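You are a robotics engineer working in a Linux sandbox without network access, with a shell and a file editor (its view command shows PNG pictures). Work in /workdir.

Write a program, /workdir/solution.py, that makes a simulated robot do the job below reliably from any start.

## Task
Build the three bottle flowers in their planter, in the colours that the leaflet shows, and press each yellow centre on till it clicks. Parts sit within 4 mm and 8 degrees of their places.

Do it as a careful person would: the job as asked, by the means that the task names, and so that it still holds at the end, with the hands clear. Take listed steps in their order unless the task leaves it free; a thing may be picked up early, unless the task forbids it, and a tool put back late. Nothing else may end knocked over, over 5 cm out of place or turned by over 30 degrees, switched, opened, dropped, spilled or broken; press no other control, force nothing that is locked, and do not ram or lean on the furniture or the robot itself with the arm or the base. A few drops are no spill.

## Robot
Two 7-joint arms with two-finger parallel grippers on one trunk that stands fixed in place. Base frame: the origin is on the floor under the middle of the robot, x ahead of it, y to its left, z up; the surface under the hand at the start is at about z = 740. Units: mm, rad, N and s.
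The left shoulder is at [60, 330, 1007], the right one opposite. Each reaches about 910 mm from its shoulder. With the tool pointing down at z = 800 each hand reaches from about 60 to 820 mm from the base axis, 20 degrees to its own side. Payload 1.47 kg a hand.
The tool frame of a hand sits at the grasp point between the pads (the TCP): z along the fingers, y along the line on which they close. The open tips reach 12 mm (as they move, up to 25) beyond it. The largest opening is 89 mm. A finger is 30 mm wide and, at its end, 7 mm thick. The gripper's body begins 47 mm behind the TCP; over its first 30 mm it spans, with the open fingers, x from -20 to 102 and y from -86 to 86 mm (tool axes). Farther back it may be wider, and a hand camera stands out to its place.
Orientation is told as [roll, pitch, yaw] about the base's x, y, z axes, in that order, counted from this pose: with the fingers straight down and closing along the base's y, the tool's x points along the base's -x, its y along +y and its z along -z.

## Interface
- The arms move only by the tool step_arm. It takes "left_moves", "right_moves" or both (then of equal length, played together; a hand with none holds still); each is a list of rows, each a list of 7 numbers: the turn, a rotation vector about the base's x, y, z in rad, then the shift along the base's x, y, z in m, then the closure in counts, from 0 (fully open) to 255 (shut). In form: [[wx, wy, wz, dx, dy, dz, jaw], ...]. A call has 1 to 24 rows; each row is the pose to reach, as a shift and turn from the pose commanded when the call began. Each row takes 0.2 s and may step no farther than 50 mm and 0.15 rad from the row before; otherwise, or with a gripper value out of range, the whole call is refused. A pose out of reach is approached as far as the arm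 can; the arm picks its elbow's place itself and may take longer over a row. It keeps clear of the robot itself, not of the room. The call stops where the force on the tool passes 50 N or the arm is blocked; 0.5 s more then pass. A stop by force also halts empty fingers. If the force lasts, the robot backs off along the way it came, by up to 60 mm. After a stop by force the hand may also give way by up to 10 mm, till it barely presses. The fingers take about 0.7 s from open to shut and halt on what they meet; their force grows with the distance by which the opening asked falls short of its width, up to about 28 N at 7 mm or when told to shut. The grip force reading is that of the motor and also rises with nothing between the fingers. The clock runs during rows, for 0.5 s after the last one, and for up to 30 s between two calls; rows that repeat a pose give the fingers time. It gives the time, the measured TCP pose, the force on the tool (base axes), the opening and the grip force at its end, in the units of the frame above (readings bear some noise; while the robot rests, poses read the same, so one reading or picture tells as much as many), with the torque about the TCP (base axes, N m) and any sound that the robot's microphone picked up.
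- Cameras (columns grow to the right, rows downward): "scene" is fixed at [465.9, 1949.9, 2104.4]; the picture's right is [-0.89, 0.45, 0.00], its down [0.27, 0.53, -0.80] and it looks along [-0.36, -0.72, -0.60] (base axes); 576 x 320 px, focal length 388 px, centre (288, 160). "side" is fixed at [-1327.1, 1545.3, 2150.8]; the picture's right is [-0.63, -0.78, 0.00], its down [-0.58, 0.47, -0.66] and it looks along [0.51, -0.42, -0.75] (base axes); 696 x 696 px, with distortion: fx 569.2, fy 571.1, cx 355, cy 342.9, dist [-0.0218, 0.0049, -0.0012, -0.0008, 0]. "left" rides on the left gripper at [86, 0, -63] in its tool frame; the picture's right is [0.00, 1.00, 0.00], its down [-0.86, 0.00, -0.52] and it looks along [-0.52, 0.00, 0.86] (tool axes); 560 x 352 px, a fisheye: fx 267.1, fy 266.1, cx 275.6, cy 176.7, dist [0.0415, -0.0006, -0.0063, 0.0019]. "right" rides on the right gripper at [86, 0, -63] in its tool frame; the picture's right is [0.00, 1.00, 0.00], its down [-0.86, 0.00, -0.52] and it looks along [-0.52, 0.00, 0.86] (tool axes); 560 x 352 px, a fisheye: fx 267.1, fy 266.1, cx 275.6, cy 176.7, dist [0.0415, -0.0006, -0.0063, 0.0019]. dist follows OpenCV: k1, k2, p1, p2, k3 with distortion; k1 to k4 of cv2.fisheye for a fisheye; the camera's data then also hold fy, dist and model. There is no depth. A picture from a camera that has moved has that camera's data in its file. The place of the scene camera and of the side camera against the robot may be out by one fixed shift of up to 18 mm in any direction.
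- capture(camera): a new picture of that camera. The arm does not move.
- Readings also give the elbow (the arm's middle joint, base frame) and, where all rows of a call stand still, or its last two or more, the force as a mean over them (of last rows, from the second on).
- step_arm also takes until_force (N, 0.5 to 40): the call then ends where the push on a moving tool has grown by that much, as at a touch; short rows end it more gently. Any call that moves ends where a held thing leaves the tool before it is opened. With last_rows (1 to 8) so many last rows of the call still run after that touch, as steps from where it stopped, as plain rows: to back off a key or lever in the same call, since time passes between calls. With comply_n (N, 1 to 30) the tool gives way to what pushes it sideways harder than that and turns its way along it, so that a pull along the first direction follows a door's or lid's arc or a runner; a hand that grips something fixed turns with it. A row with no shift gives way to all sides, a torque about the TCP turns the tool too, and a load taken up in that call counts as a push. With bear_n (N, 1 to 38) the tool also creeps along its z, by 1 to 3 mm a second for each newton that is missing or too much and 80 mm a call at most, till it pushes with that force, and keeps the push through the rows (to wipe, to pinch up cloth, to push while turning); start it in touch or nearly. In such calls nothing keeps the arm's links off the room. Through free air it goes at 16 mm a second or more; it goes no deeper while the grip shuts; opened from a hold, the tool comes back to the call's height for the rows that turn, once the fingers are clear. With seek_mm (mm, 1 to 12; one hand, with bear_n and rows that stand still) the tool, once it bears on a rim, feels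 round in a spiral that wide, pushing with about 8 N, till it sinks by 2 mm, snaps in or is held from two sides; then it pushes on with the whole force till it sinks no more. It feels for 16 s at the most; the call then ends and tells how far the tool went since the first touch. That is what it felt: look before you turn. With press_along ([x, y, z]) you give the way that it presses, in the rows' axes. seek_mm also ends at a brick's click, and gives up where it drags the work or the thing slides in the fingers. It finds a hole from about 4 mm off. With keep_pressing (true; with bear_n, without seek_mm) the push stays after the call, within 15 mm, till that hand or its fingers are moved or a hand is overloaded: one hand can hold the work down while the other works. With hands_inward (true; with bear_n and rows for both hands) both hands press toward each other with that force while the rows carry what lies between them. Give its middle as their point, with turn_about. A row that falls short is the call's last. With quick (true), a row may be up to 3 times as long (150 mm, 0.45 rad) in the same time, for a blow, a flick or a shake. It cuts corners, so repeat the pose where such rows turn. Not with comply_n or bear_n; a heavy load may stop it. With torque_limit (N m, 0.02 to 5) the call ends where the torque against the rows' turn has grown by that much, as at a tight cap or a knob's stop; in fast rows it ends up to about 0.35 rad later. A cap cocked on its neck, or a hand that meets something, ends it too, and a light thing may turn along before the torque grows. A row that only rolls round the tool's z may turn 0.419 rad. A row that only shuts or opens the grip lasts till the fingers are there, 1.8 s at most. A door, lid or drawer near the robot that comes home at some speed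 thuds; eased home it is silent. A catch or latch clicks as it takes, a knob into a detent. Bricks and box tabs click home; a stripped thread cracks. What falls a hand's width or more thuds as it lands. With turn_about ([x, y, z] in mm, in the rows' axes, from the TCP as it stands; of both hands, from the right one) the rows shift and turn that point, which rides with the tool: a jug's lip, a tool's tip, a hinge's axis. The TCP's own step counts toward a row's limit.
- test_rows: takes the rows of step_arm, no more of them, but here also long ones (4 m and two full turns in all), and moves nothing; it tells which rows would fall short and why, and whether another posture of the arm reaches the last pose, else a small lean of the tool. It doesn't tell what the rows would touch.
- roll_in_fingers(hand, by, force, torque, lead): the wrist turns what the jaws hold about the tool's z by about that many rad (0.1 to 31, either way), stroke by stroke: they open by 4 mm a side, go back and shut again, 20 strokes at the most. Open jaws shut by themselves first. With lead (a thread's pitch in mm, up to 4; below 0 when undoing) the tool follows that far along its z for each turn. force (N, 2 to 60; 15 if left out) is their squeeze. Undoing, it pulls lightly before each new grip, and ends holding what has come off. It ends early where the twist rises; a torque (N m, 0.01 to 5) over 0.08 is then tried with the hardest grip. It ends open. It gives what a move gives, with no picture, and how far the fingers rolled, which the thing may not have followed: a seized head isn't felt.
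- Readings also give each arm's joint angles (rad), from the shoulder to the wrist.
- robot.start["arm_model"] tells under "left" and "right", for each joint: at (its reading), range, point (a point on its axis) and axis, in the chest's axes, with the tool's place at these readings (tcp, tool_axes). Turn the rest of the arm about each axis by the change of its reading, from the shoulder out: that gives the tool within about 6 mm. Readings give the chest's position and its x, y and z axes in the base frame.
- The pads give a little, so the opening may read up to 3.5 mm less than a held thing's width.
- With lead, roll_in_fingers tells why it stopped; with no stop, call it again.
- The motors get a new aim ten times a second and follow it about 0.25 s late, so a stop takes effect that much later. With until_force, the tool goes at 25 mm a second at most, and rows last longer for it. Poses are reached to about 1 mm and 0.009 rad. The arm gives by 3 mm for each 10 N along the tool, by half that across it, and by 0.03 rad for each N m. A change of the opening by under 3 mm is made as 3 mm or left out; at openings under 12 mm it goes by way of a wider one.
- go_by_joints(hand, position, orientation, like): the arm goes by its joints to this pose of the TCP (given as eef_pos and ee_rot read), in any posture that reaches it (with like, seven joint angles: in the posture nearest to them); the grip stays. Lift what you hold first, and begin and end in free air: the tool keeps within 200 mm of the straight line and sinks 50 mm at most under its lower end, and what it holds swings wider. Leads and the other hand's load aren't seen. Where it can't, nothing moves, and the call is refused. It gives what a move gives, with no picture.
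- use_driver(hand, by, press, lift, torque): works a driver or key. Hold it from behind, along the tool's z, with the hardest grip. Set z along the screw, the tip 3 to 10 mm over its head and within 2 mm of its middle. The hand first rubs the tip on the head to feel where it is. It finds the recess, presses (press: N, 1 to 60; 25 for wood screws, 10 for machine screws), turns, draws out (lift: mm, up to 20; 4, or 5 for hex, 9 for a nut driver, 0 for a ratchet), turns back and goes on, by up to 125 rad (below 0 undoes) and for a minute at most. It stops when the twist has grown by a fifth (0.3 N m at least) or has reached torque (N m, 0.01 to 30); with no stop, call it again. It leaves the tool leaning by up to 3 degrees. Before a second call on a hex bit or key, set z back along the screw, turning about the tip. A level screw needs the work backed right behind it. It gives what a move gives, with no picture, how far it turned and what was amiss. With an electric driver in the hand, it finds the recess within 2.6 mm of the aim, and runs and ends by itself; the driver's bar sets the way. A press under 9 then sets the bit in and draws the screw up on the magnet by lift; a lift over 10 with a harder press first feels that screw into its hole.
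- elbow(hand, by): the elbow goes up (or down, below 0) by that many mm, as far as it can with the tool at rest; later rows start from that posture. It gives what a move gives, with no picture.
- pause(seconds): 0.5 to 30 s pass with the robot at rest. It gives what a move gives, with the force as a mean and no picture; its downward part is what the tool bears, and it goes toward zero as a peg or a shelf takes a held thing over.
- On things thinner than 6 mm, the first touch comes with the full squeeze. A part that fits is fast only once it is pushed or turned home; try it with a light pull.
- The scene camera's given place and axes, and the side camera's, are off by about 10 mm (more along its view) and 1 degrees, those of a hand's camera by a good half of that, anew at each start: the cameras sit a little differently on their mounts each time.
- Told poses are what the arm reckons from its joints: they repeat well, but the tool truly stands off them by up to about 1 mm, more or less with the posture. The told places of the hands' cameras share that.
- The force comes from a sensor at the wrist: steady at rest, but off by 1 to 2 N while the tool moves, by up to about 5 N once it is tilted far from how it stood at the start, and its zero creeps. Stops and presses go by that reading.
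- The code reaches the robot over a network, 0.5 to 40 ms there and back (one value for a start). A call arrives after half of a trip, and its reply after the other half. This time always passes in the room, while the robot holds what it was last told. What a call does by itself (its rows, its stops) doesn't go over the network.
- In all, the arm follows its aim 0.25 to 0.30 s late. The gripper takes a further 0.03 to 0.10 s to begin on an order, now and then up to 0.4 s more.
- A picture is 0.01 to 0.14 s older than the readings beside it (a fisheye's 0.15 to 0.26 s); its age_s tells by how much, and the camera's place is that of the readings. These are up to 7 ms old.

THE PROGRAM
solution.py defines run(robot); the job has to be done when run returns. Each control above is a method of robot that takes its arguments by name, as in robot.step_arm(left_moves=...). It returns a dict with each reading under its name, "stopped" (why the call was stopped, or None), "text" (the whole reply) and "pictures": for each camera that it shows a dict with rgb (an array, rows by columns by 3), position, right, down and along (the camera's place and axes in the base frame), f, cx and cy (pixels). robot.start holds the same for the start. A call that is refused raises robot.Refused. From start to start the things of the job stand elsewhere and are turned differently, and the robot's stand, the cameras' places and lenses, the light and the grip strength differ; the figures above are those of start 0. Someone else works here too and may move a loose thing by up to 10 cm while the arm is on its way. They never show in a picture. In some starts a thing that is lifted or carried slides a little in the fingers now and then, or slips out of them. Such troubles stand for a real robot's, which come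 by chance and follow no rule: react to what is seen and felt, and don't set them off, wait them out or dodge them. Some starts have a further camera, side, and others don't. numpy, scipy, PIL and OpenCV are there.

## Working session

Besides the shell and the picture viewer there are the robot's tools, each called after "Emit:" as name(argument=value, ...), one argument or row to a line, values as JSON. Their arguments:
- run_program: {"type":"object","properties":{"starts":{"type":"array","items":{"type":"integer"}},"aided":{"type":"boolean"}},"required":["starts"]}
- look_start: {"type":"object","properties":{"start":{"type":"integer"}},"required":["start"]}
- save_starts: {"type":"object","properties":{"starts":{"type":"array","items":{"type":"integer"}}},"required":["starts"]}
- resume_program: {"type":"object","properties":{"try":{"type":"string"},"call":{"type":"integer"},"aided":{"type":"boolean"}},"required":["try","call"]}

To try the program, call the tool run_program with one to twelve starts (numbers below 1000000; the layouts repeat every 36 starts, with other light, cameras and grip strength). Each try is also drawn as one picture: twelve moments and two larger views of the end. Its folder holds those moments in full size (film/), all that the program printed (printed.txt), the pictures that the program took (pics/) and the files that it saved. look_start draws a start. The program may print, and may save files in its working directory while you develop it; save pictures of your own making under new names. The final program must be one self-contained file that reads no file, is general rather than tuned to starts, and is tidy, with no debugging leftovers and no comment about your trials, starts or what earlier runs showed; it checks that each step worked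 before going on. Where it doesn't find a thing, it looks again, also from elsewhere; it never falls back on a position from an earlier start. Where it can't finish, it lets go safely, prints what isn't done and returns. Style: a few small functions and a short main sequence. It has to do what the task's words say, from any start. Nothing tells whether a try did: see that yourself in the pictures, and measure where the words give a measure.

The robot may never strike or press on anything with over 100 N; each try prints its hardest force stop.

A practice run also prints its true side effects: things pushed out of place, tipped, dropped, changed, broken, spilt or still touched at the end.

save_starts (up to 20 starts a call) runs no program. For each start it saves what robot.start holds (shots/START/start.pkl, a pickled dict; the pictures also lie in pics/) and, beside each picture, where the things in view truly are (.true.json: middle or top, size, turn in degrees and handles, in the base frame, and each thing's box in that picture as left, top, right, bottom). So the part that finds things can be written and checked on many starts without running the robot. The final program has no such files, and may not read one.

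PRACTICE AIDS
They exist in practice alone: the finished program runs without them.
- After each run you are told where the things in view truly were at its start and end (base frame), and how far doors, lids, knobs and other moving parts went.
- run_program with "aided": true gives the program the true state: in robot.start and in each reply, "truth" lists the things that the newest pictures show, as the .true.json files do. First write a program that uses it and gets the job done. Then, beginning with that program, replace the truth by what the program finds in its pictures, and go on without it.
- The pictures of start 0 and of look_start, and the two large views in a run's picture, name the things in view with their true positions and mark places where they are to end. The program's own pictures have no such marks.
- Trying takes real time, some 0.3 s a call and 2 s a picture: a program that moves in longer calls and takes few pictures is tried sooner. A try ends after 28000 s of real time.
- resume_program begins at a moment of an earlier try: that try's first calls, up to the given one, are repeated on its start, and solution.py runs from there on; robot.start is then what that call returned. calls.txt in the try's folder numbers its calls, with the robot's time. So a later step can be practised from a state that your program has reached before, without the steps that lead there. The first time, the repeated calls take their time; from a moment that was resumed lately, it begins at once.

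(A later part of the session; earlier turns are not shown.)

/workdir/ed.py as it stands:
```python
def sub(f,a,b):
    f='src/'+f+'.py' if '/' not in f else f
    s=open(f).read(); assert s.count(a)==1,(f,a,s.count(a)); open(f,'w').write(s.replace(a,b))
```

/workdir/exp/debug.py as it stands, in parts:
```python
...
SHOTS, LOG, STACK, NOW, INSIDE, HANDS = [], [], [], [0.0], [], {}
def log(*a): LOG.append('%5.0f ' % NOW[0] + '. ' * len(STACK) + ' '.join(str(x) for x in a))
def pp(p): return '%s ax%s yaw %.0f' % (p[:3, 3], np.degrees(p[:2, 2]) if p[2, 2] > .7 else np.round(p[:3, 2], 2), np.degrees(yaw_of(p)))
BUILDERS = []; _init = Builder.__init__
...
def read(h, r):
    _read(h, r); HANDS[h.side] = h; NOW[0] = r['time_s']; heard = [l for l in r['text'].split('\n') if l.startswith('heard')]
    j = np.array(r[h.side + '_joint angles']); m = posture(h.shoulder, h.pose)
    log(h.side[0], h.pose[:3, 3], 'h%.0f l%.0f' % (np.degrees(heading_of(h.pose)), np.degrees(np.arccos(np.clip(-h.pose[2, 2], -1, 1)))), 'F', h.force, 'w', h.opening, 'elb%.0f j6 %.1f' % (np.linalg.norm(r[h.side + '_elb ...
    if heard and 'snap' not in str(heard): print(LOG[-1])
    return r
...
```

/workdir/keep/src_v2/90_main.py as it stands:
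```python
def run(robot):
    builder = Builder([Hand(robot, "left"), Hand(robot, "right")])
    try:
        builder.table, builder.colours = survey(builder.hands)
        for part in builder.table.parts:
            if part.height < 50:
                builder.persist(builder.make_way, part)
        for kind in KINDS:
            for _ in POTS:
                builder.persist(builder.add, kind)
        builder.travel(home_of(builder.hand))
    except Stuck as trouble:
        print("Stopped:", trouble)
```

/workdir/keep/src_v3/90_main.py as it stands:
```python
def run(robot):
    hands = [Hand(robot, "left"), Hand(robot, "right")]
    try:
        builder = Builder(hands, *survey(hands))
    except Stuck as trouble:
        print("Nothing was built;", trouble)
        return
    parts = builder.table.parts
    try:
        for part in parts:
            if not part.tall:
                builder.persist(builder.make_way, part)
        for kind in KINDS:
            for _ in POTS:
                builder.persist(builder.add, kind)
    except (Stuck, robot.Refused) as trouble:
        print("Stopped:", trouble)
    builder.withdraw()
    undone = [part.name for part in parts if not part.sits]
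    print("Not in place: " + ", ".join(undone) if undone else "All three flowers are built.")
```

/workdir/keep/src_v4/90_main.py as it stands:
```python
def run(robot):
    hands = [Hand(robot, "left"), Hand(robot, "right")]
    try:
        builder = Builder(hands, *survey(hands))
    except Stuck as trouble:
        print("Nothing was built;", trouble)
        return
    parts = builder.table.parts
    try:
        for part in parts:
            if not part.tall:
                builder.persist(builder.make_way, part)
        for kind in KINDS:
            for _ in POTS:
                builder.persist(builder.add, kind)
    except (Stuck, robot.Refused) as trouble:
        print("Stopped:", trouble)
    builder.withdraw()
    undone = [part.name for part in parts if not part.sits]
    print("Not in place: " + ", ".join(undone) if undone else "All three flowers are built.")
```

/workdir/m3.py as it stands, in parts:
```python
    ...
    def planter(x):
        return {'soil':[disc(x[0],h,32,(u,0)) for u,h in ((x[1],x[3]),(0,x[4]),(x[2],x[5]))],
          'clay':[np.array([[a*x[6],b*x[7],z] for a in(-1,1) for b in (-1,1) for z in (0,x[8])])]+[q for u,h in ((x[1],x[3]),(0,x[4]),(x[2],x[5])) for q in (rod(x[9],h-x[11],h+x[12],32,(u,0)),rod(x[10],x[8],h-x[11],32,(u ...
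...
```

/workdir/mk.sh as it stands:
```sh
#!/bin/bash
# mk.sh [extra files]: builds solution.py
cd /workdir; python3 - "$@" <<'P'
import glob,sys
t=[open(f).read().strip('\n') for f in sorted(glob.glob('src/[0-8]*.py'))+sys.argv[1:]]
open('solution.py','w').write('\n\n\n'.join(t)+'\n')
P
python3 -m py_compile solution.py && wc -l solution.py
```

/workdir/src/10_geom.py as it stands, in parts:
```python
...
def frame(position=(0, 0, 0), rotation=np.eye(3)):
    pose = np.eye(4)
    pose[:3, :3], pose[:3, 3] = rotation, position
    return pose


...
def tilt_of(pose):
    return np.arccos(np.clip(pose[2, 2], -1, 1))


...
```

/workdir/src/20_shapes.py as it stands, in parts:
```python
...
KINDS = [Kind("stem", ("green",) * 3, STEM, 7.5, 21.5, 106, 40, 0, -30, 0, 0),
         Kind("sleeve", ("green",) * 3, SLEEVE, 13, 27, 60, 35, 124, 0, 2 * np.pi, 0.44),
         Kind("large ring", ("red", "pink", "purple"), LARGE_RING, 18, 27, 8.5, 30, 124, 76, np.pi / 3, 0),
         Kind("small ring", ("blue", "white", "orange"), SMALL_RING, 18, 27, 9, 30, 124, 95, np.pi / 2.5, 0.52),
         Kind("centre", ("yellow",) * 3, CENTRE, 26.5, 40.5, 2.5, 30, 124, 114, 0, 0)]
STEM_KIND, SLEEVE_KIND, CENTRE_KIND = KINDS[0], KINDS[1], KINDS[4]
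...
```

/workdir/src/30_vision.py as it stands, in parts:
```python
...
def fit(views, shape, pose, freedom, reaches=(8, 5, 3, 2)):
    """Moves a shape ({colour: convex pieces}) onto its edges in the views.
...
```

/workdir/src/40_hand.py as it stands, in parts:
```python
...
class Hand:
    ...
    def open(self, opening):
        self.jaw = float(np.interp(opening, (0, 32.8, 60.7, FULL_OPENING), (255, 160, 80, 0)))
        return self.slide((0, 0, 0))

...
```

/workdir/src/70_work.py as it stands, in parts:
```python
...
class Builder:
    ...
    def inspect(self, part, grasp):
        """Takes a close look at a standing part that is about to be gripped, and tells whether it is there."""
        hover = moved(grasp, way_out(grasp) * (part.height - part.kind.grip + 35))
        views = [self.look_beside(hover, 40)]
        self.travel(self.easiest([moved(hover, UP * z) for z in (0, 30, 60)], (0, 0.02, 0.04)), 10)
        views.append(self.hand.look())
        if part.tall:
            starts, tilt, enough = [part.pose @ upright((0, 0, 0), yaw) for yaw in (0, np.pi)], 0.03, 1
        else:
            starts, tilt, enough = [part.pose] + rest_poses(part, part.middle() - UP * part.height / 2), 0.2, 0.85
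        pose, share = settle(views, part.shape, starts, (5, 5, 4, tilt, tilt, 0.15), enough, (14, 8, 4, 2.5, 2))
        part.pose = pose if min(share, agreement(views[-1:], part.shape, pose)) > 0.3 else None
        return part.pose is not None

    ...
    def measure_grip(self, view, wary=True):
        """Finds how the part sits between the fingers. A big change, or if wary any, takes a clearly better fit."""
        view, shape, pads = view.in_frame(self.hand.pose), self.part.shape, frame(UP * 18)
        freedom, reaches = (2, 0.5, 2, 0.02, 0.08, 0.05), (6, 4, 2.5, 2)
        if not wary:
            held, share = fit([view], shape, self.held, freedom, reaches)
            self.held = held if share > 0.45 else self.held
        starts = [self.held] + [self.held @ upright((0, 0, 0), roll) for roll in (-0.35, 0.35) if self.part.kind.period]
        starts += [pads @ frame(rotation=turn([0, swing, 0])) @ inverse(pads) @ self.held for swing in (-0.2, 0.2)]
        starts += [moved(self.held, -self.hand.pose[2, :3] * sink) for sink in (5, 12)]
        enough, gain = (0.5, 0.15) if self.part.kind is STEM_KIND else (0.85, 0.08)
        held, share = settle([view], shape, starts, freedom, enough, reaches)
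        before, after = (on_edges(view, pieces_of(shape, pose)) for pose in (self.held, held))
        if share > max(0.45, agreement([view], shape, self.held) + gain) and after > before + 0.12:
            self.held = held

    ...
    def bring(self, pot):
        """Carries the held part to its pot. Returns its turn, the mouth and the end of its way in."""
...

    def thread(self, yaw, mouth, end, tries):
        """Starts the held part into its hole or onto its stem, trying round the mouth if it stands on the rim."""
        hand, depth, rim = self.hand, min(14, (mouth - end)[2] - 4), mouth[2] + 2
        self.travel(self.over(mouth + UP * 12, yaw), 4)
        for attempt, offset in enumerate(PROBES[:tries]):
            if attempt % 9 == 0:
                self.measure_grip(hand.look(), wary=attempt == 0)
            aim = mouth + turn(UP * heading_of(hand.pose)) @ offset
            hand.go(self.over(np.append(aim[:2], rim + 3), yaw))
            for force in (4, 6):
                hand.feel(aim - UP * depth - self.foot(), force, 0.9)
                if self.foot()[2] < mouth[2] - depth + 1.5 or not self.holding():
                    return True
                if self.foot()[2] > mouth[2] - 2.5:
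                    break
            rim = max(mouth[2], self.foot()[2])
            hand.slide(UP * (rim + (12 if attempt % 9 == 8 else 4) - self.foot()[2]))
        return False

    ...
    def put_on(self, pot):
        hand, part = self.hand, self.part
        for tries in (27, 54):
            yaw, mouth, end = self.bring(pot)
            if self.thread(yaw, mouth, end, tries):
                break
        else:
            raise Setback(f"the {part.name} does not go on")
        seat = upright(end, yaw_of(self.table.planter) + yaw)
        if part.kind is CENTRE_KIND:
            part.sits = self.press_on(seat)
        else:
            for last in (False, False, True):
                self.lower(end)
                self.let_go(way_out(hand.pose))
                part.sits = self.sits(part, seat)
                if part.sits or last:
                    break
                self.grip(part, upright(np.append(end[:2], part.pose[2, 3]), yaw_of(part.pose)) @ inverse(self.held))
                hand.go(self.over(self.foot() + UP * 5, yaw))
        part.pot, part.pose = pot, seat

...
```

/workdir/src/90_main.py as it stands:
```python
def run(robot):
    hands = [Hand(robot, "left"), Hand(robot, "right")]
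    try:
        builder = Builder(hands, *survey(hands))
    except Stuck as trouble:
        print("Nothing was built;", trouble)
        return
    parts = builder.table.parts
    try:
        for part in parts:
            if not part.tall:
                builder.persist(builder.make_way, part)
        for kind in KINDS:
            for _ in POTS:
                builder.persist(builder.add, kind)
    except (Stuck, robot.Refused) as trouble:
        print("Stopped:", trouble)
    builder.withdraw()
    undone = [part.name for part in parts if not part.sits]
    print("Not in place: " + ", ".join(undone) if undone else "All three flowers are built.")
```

```bash
cd /workdir && python3 - <<'P'
from ed import sub
sub('70_work','''        part.pose = pose if min(share,''','''        if part.kind is CENTRE_KIND:  # its outline tells little of its tilt, so it is level unless it clearly is not
            level, level_share = fit(views, part.shape, frame(pose[:3, 3]), (5, 5, 4, 0, 0, 0))
            pose = level if tilt_of(pose) < 0.25 or level_share > share - 0.08 else pose
        part.pose = pose if min(share,''')
sub('70_work','''        freedom, reaches = (2, 0.5, 2, 0.02, 0.08, 0.05), (6, 4, 2.5, 2)
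''','''        freedom, reaches = (2, 0.5, 2, 0.02, 0.01 if self.part.kind is CENTRE_KIND else 0.08, 0.05), (6, 4, 2.5, 2)
''')
sub('70_work','''    def thread(self, yaw, mouth, end, tries):''','''    def thread(self, yaw, mouth, end, tries, slack):''')
sub('70_work','''mouth[2] - depth + 1.5 or''','''mouth[2] - depth + slack or''')
sub('70_work','''        for tries in (27, 54):
            yaw, mouth, end = self.bring(pot)
            if self.thread(yaw, mouth, end, tries):''','''        for tries, slack in ((18, 1.5), (54, 3.5)):
            yaw, mouth, end = self.bring(pot)
            if self.thread(yaw, mouth, end, tries, slack):''')
P
python3 sm.py 021 020 | cut -c1-420; grep -B12 -m1 SETBACK runs/021_start86/log.txt | sed 's/elb.*j6 [0-9.]*//; s/\. //g' | cut -c1-120;  grep -A40 -m1 SETBACK runs/021_start86/log.txt | grep settle | cut -c1-120
```

```text
020_start63 91 grst2 r26; 137 grst0 r16; 188 grst1 r16; 246 grsl2 l19; 297 grsl1 l18; 355 grsl0 r18; 413 pila1 l9; 458 rela0 l24; 506 pula2 l18; 549 whsm1 l25; 592 orsm2 l17; 637 blsm0 l17; 681 yece2 l25 snap; 737 yece1 r25 TIPS snap; 802 yece0 l16 snap
020_start64 91 grst0 r17; 134 grst1 r17; 181 grst2 r18; 226 grsl2 r19; 280 grsl1 r19; 331 grsl0 r18; 384 rela0 l26; 434 pila1 l17; 484 pula2 l18; 540 orsm2 r15; 595 whsm1 l17; 647 blsm0 r8; 702 yece1 l25 snap; 758 yece2 r26 TIPS snap; 815 yece0 r18 snap
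020_start65 94 grst2 r26; 142 grst0 r18; 191 grst1 r17; 238 grsl2 r27; 294 grsl1 r17; 347 grsl0 r18; 403 rela0 l18; 450 pula2 l26; 497 pila1 l17; 540 orsm2 l26 REGRIP@587; 600 whsm1 l17; 644 blsm0 l18; 697 yece0 r17 snap; 756 yece  s0.45 SETBACK the yellow centre is not where it was; 768 S:yece ; 807 yece2 l15 TIPS snap; 879 yece1 r17 snap
020_start66 96 grst2 r17; 147 grst1 r17; 195 grst0 r17; 259 grsl2 l20 REGRIP@312 REGRIP@330; 354 grsl0 r15; 402 grsl1 r18; 459 rela0 l18; 506 pila1 l17; 550 pula2 l19; 607 orsm2 r35; 666 whsm1 l17; 716 blsm0 r16; 776 yece2 l34 snap; 861 yece1 r15 TIPS snap; 917 yece0 r19 snap
020_start67 93 grst0 r18; 136 grst2 r17; 182 grst1 r17; 251 grsl2 l18; 304 grsl1 l24; 357 grsl0 l18; 403 rela0 l17; 455 pila1 l16; 502 pula2 l18; 550 whsm1 r16; 598 orsm2 r18; 652 blsm0 l16; 697 yece2 l25 snap; 756 yece1 r25 TIPS snap; 818 yece0 r18 snap
020_start68 92 grst2 r18; 138 grst0 r17; 185 grst1 r18; 240 grsl2  thud @269stopped in row 4 (right hand): the held thing left the tool; the commanded pose is now the measured one heard: thud SETBACK the green sleeve has slipped out of the fingers; 270 S:grsl ; 323 grsl2 r9; 389 grsl0 r17; 438 grsl1 r15; 493 pila1 l17; 552 rela0 l18; 598 pula2 l19; 653 orsm2 r7; 708 whsm1 l17; 753 blsm0 l18; 798 yece2 l44 x2 snap; 93
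020_start69 96 grst0 r17; 145 grst2 r17; 192 grst1 r16; 261 grsl2 l19; 324 grsl0 r17; 373 grsl1 r17; 428 rela0 l18; 478 pila1 l26; 540 pula2 l18; 593 orsm2 r17; 650 whsm1 l18; 699 blsm0 r25; 746 yece2 r25 snap; 805 yece0 r28 TIPS snap; 870 yece1 r18 snap
020_start70 93 grst2 r17; 139 grst0 r17; 186 grst1 r17; 233 grsl2 r18; 288 grsl0 r18; 340 grsl1 r18; 397 pila1 l18; 444 rela0 l18; 494 pula2 l18; 542 orsm2 l51; 640 blsm0 r18; 693 whsm1 l17; 736 yece1 l25 snap; 791 yece2 l17 TIPS snap; 855 yece0 r17 snap
021_start103 93 grst0 r18; 138 grst2 r17; 184 grst1 r17; 241 grsl2 l19; 295 grsl0 l27; 346 grsl1 l18; 393 rela0 l18; 443 pila1 l18; 493 pula2 l17; 542 whsm1 r25; 590 orsm2 r12; 644 blsm0 l17; 690 yece2 l17 snap; 747 yece1 r26 snap; 799 yece0 r16 snap
021_start71 90 grst0 r18; 137 grst1 r17; 182 grst2 r18; 228 grsl0 r17; 280 grsl2 r19; 333 grsl1 r18; 389 rela0 l18; 446 pila1 r17; 501 pula2 l17; 553 blsm0 r34; 610 orsm2 l17; 653 whsm1 l23 s0.38; 705 yece2 r37 snap; 765 yece1 l17 snap; 820 yece0 r17 snap
021_start74 61 whsm  ASIDE; 132 grst2 r34; 178 grst0 r26; 227 grst1 r26; 285 grsl2 l36; 348 grsl1 r25; 399 grsl0 r17; 453 pila1 l18; 499 rela0 l26; 554 pula2 l15; 600 orsm2 l26; 645 blsm0 l17; 689 whsm1 l17; 746 yece1 r30 x7 snap; 1180 yece2 l6 snap; 1240 yece  SETBACK the fingers missed the yellow centre; 1262 S:yece ; 1294 yece0 r27 snap
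021_start75 89 grst0 r17; 132 grst1 r18; 179 grst2 r18; 234 grsl1 r18; 286 grsl2 r17; 337 grsl0 r17; 396 rela0 l17; 442 pila1 l17; 496 pula2 l25; 555 whsm1 r25; 609 blsm0 l17; 663 orsm2 r16; 708 yece2 r36 snap; 781 yece1 l16 snap; 836 yece0 r16 snap
021_start83 91 grst1 r17; 136 grst0 r17; 182 grst2 r18; 227 grsl0 r8; 279 grsl2 r8; 328 grsl1 r19; 386 pila1 l17; 443 rela0 r18; 490 pula2 r9; 549 blsm0 l17; 595 orsm2 l9; 639 whsm1 l15; 683 yece0 l33 snap; 759 yece1 r34 snap; 804 yece2 r25 snap
021_start86 62 yece  ASIDE; 138 grst2 r17; 182 grst1 r17; 230 grst0 r17; 275 grsl2 r9; 330 grsl0 r17; 381 grsl1 r17; 434 rela0 l17; 488 pila1 r17; 546 pula  SETBACK the fingers missed the purple large ring; 568 S:pula ; 619 pula2 l17; 676 whsm1 l18; 729 orsm2 r18; 781 blsm0 l18; 840 yece2 r6 snap; 902 yece1 l17 snap; 950 yece0 r17 snap
021_start90 88 grst0 r17; 135 grst1 r18; 181 grst2 r18; 226 grsl2 r25; 278 grsl1 r19; 330 grsl0 r18; 379 rela0 r34; 435 pula2 l16; 487 pila1 r17; 538 whsm1 l34; 591 blsm0 r15; 638 orsm2 r20; 692 yece2 l34 snap; 751 yece1 r38 snap; 803 yece0 r28 snap
021_start94 92 grst2 r17; 145 grst0 r18; 199 grst1 r18; 250 grsl0 r18; 314 grsl2 l17; 369 grsl1 l17; 420 pila1 l18; 466 rela0 l17; 515 pula2 l18; 566 orsm2 l35; 611 whsm1 l25; 661 blsm0 l19; 703 yece1 l26 snap; 765 yece0 r16 snap; 821 yece2 l17 snap
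  555 pic 73
  557 l [686.8 551.7 826.6] h-15 l17 F [0.1 0.1 0] w 27.3  
  558 l [686 551.4 816.6] h-15 l17 F [-0.2 -0.1 -0.3] w 27.3  
  558 pic 74
  558 settle ['purple'] [688.5 551 739.5] ax[0.8 0.4] yaw 15 d [3.1 0.5 4.3] share 0.91
  558 fit ['purple'] [688.5 551 739.5] ax[0.8 0.4] yaw 15 d [000.] share 0.88
  558 grip purple large ring
  560 l [689.5 551.3 799.7] h-15 l17 F [ 0  0 -0.2] w 27.3  
  563 l [689.3 551.7 775.9] h-15 l17 F [-0.1 -0.1 -0.3] w 27.3  
  564 l [689.3 551.7 775.9] h-15 l17 F [-0.1 -0.2 -0.1] w 0.0  
  566 l [689.3 551.7 775.9] h-15 l17 F [-0.2 -0.1  0] w 26.8  
  568 l [688.9 552.7 817] h-15 l17 F [-0.1  0 -0.4] w 26.8  
  568 SETBACK the fingers missed the purple large ring
  587 . . settle ['purple'] [736.1 528.9 741.8] ax[1.9 0. ] yaw 15 d [ 4.2 -0.5 -3.3] share 0.74
  619 . . settle ['purple'] [738.6 529.5 740.7] ax[0.4 1.5] yaw 15 d [ 1.2  2.9 -4.4] share 0.79
```

```bash
cd /workdir && awk '$1>=542 && $1<=640' runs/020_start70/log.txt | sed 's/elb.*j6 [0-9.]*//; s/\. //g' | grep -v "d \[000" | cut -c1-112 | awk 'NR>7' | head -75
```

```text
  545 inspect orange small ring
  547 l [382.7 310.1 982.9] h-20 l11 F [-0.7 -0.2  0] w 27.5  
  549 l [275.1 444.8 983.5] h27 l18 F [-0.8  0.6 -0.1] w 27.5  
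  551 l [275.4 445.1 902] h27 l18 F [-0.5  0.4  0] w 27.5  
  551 pic 77
  553 l [298.4 400.1 881.7] h27 l18 F [-0.7  0.2  0.3] w 27.5  
  553 pic 78
  553 settle ['orange'] [318.6 386.3 748.7] ax[-32.1  -1.9] yaw 1 d [-0.7  1.2  2.5] share 0.94
  553 grip orange small ring
  556 l [ 297.9  400.3 1073.9] h27 l18 F [-0.7  0.1 -0.1] w 27.5  
  558 l [ 298.1  400.5 1199.9] h27 l18 F [-0.5  0.5  0.1] w 27.5  
  562 l [ 272  392.9 1199.9] h-100 l61 F [-0.4  0.4  1.2] w 27.5  
  564 l [ 271.9  392.7 1131.7] h-100 l61 F [-0.3  0.4  1.3] w 27.5  
  566 l [271.8 392.4 871.7] h-100 l61 F [-0.4  0.2  1.3] w 27.5  
  567 l [271.9 392.6 871.9] h-100 l61 F [-0.2  0.2  1.1] w 27.5  
  568 l [271.9 392.6 816.5] h-100 l61 F [-0.5  0.6  1.4] w 27.5  
  569 l [271.8 392.5 816.5] h-100 l61 F [-0.1  0.4  1.3] w 27.5  
  573 l [298.1 395.6 776.8] h-100 l61 F [-0.7  0.5  1] w 27.5  
  575 l [298.1 396.5 776.6] h-100 l61 F [-0.6  0.4  1.2] w 16.8  
  577 l [280.7 393.7 801.1] h-100 l61 F [-0.4  0.5  1] w 16.8  
  577 pic 79
  577 fit ['orange'] [-20.6  -0.6  30.7] ax[ 0.8  0.1 -0.6] yaw -93 d [-0.2 -0.4  1] share 0.83
  577 settle ['orange'] [-20.8  -0.6  30.9] ax[ 0.8  0.1 -0.6] yaw -93 d [-0.1  0  0.2] share 0.86
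  577 put_on 2
  577 bring 2
  579 l [280.4 394 831.5] h-100 l61 F [-0.5  0.4  1.2] w 16.8  
  580 l [281.1 394 831.4] h-100 l61 F [-0.5  0.3  1] w 16.8  
  582 l [279.6 393.1 960.7] h-100 l60 F [-0.5  0.6  1.3] w 16.8  
  583 l [280.3 393.1 960.4] h-100 l61 F [-0.4  0.7  1.1] w 16.8  
  586 l [ 280.4  393.7 1200.5] h-100 l61 F [-0.4  0.4  1] w 16.8  
  587 l [ 280.6  393.6 1200.3] h-100 l61 F [-0.5  0.5  1.2] w 16.8  
  589 l [ 392  204.7 1199.9] h-65 l34 F [-0.7  0.8  0.2] w 16.8  
  591 l [ 392.2  204.2 1028.3] h-66 l34 F [-0.7  0.5  0.6] w 16.8  
  592 l [ 391.8  204.2 1009.1] h-66 l34 F [-1  0.4  0.4] w 16.8  
  592 pic 80
  596 l [ 542.3  247.9 1025.5] h-65 l20 F [-0.8  0.5 -0.1] w 16.8  
  596 pic 81
  599 l [ 521.7  170.6 1024.7] h-19 l32 F [-0.5  0  0.2] w 16.8  
  601 l [ 500   88.2 1024.6] h31 l44 F [-0.3 -1 -0.9] w 16.8  
  602 l [ 500.2   88.5 1025.5] h31 l45 F [ 0-1 0.] w 16.8  
  604 l [492.8  59 989.4] h49 l48 F [ 0.6 -1.1 -0.6] w 16.8  
  606 l [492.8  59 989.3] h49 l48 F [ 0.4 -1.3 -0.9] w 16.8  
  606 pic 82
  606 fit ['yellow'] [490.1 174.6 771] ax[00.] yaw -80 d [-0.7 -0.5  0.1] share 0.81
  606 thread 27
  608 l [ 492.5   62.9 1164.3] h45 l49 F [ 0.5 -1.1 -1.2] w 16.8  
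  610 l [ 489.6  122.7 1164.5] h-4 l50 F [ 0.4 -0.7  0] w 16.8  
  612 l [ 486.5  171.8 1165.1] h-47 l51 F [-0.4  0.3  0.8] w 16.8  
  613 l [ 486.5  171.6 1164.9] h-46 l51 F [-0.6  0.1  0.9] w 16.8  
  615 l [ 484.7  185.2 1068.1] h-57 l52 F [-1.1  0.6  0.5] w 16.8  
  616 l [ 484.8  185.3 1068.3] h-57 l51 F [-0.9  0.6  0.8] w 16.8  
  617 l [486.1 185 971.9] h-57 l51 F [-0.7  0.5  0.4] w 16.8  
  617 pic 83
  617 settle ['orange'] [-21.1  -0.6  31.1] ax[ 0.8  0.1 -0.6] yaw -93 d [-0.5 -0  0.4] share 0.82
  619 l [485 184.2 966.2] h-57 l51 F [-0.7  0.2  0.7] w 16.8  
  624 l [485.4 185.2 945.7] h-57 l51 F [-0.6  0.5  0.6] w 16.8  
  624 lower
  626 l [485.5 185.3 939.3] h-57 l51 F [-0.7  0.5  0.8] w 16.8  
  629 l [485.8 184.4 931.4] h-57 l51 F [-0.7  0.4  1.4] w 16.8  TOUCH
  629 let_go
  630 l [485.1 184.4 931.5] h-57 l51 F [-0.6  0.4  0.7] w 26.7  
  632 l [487.6 186.2 980.7] h-57 l51 F [-0.8  0.4  0.6] w 26.7  
  632 sits orange small ring
  632 pic 84
  632 settle ['orange'] [490 174.2 895.5] ax[-0-0.] yaw 21 d [-0.1 -0.4 -0.5] share 0.87
  632 add small ring
  636 l [ 483.7  198 1100] h-54 l49 F [-0.7  0.4  0.5] w 26.7  
  638 l [ 438.3  321.1 1099.8] h-23 l31 F [-0.7  0  0.1] w 26.7  
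  640 l [ 380.3  479.4 1099.8] h17 l6 F [-0.2 -0.2 -0.5] w 26.7  
  640 fetch blue small ring 0
```

```bash
cd /workdir && cat exp/drop.py; python3 sm.py 015 016 017 018 | grep -o "^[0-9_a-z]* \|S:grst[^;]*;[^;]*;[^;]*;" | tr '\n' ' ' | cut -c1-2500
```

```text
# test: drops one part of each kind turned over, and recovers it
def forced_drop(B, part, rng):
    h = B.hand; T = B.table
    spots_ = [np.array([T.planter[0, 3] + dx, T.planter[1, 3] + h.sign * dy, 0]) for dx in (-60, 0, 60, 120) for dy in (200, 260, 330)]
    poses = [tool_pose(p + UP * (TABLE + z), hd, 1.65) for p in spots_ for z in (90, 120, 160, 200) for hd in HEADINGS[::3]]
    g = B.easiest(poses, np.array([p[2, 3] - 830 for p in poses]) / 25 + rng.uniform(0, .5, len(poses)))
    B.travel(g)
    log('DROP', part.name, pp(h.pose @ B.held)); h.open(60); h.open(0)
    try: B.check_grip()
    except Setback: pass

def _run(robot):
    hands = [Hand(robot, "left"), Hand(robot, "right")]
    B = Builder(hands, *survey(hands)); T = B.table; rng = np.random.default_rng(int(abs(T.planter[0, 3] * 100)))
    keep = dict(LEANS)
    for kind in [KINDS[k] for k in TEST_KINDS]:
        try:
            if kind is not SLEEVE_KIND: LEANS.update({l: 10 * (l + 0.55) for l in keep})
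            cost, part, hand = min(((T.best_grasp(h, p, None)[0], p, h) for h in hands for p in T.parts if p.kind is kind), key=lambda w: w[0])
            B.use(hand); B.fetch(part, None); LEANS.update(keep)
            forced_drop(B, part, rng); t0 = NOW[0]
            def step(part):
                if part.fallen() or min(T.best_grasp(h, part, None)[0] for h in hands) >= BARRED:
                    print('  %.0f %s is at' % (NOW[0], part.name), part.middle(), 'tilt %.2f' % tilt_of(part.pose))
                    B.rearrange(part, T.room([part])); raise Setback('again')
            B.persist(step, part)
            print('DONE %s %.0f-%.0f' % (part.name, t0, NOW[0]), part.middle(), 'tilt %.2f' % tilt_of(part.pose))
        except (Stuck, Setback) as e:
            print('FAILED', kind.name, e, NOW[0])
            for p in T.parts:
                if p.pose is None: p.pose = upright((900, 700, 740))
            B.part = None; B.hand.open(60)
        LEANS.update(keep)
    B.withdraw()
TEST_KINDS = (1, 2, 3, 4)
015_start101  S:grst  @114stopped in row 22 (right hand): the arm was blocked; the commanded pose is now the measured one @120stopped in row 5 (right hand): the arm was blocked; the commanded pose is now the measured one @122stopped in row 2 (right hand): the arm was blocked; S:grst  @136stopped in row 8 (right hand): the arm was blocked; the commanded pose is now the measured one @138stopped in row 2 (right hand): the arm was blocked; the commanded pose is now the measured one @142stopped in row 5 (right hand): the arm was blocked; S:grst  @160stopped in row 9 (right hand): the arm was blocked (hand on something outside); the commanded pose is now the measured o @162stopped in row 3 (right hand): the force on the tool passed its limit at 50 N (the readings are from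 after the stop); th @165stopped in row 5 (right hand): the arm was blocked; S:grst  @182stopped in row 7 (right hand): the arm was blocked; the commanded pose is now the measured one @184stopped in row 2 (right hand): the arm was blocked; the commanded pose is now the measured one @186stopped (right hand): the arm was blocked; S:grst  @206stopped in row 8 (right hand): the arm was blocked; the commanded pose is now the measured one @209stopped in row 4 (right hand): the arm was blocked; the commanded pose is now the measured one @212stopped in row 5 (right hand): the arm was blocked; S:grst  @229stopped in row 8 (right hand): the arm was blocked; the commanded pose is now the measured one @235stopped in row 7 (right hand): the arm was blocked; the commanded pose is now the measured one @237stopped in row 3 (right hand): the arm was blocked; S:grst  @252stopped in row 7 (right hand): the arm was blocked; the commanded pose is now the measured one @254stopped in row 4 (right hand): the arm was blocked; the commanded pose is now the measured one @256stopped (right hand): the arm was blocked; S:grst  @274stopped in row 7 (right hand): the arm was blocked; the commanded pose is now the measured one @280stopped in row 4 (right hand): the arm was blocked; the commanded pose is now the measured one @285stopped in row 6 (right hand): the arm was blocked; S:grst  @296stopped in row 8 (right hand): the arm was blocked; the commanded pose is now the measured one @298stopped in row 3 (right hand): the arm was blocked; the commanded pose is now the measured one @302stopped in row 5 (right hand): the arm was blocked; S:grst  @318stopped in row 7 (right hand): the arm was blocked; the commanded pose is now theTraceback (most recent call last):
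  File "/workdir/sm.py", line 3, in <module>
    L=open(d+'/log.txt').read().split('\n'); out=[]; cur=None; ph=''
      ~~~~^^^^^^^^^^^^^^
FileNotFoundError: [Errno 2] No such file or directory: 'runs/016_start8/log.txt'
```

```bash
cd /workdir && ls -d runs/01[5-8]*; for d in runs/01[5-7]_start10*; do echo "$d: $(grep -E 'DONE|FAILED' $d/printed.txt | cut -c1-90 | tr '\n' ';')"; done; grep -l "stem" runs/01[5-8]*/printed.txt; grep -h "stem" runs/01[6-8]*/printed.txt | cut -c1-140 | head
```

```text
runs/015_start101
runs/015_start102
runs/015_start103
runs/015_start104
runs/016_start8
runs/017_start30
runs/018_start105
runs/018_start106
runs/018_start107
runs/018_start108
runs/018_start109
runs/015_start101: FAILED stem too many setbacks 378.2;DONE green sleeve 408-452 [ 667.9 -179.3  786.5] tilt 0.00;DONE red large ring 494-522 [654.4 332.1 758.9] tilt 0.00;FAILED small ring the white small ring is lost 893.9;FAILED centre the arm did not get there 982.1;
runs/015_start102: DONE green stem 105-264 [472.7  30.9 833.4] tilt 0.00;FAILED sleeve the green sleeve is not where it was 283.9;DONE red large ring 319-350 [464.3 395.4 759.5] tilt 0.05;FAILED small ring the arm did not get there 416.4;DONE yellow centre 455-495 [ 439.9 -397.6  747.9] tilt 0.03;
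runs/015_start103: DONE green stem 103-330 [458.9  91.7 869.4] tilt 0.00;DONE green sleeve 364-426 [ 551.7 -158.8  787.1] tilt 0.01;DONE red large ring 479-512 [476.6 409.  759.8] tilt 0.01;FAILED small ring the arm did not get there 555.8;DONE yellow centre 600-629 [ 606.  -153.4  756.3] tilt 0.02;
runs/015_start104: DONE green stem 101-358 [492.   -1.  868.1] tilt 0.00;DONE green sleeve 391-420 [ 490.3 -278.9  787.3] tilt 0.00;DONE pink large ring 472-520 [335.1 307.9 750.4] tilt 0.01;FAILED small ring the arm did not get there 581.4;FAILED centre the yellow centre is out of reach 650.0;
runs/015_start101/printed.txt
runs/015_start102/printed.txt
runs/015_start103/printed.txt
runs/015_start104/printed.txt
```

```bash
cd /workdir && cat > exp/slip.py <<'P'
# test: lets some parts fall while they are carried
PLAN = {}; RNG = []
_play = Hand.play
def play(h, rows, **o):
    r = _play(h, rows, **o)
    if BUILDERS and not RNG:
        T = BUILDERS[0].table; RNG.append(np.random.default_rng(int(abs(T.planter[0, 3] * 1000))))
        for k in RNG[0].permutation(5)[:3]:
            PLAN[[p for p in T.parts if p.kind is KINDS[k]][RNG[0].integers(3)]] = RNG[0].integers(1, 4)
    b = BUILDERS[0] if BUILDERS else None
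    if b and b.part in PLAN and 'bring' in STACK:
        PLAN[b.part] -= 1
        if PLAN[b.part] <= 0:
            del PLAN[b.part]; log('DROP', b.part.name, pp(h.pose @ b.held)); print('DROP %.0f' % NOW[0], b.part.name, (h.pose @ b.held)[:3, 3].round())
            h.open(h.opening + 8); h.open(0); r = dict(h.reply, stopped='slip')
    return r
Hand.play = play
P
sed -i "s/    if heard and 'snap' not in str(heard): print(LOG\[-1\])/    if heard and 'snap' not in str(heard): print('heard %.0f' % NOW[0], heard[0][7:30])/" exp/debug.py
./mk.sh src/90_main.py exp/debug.py exp/slip.py
```

```text
1748 solution.py
```

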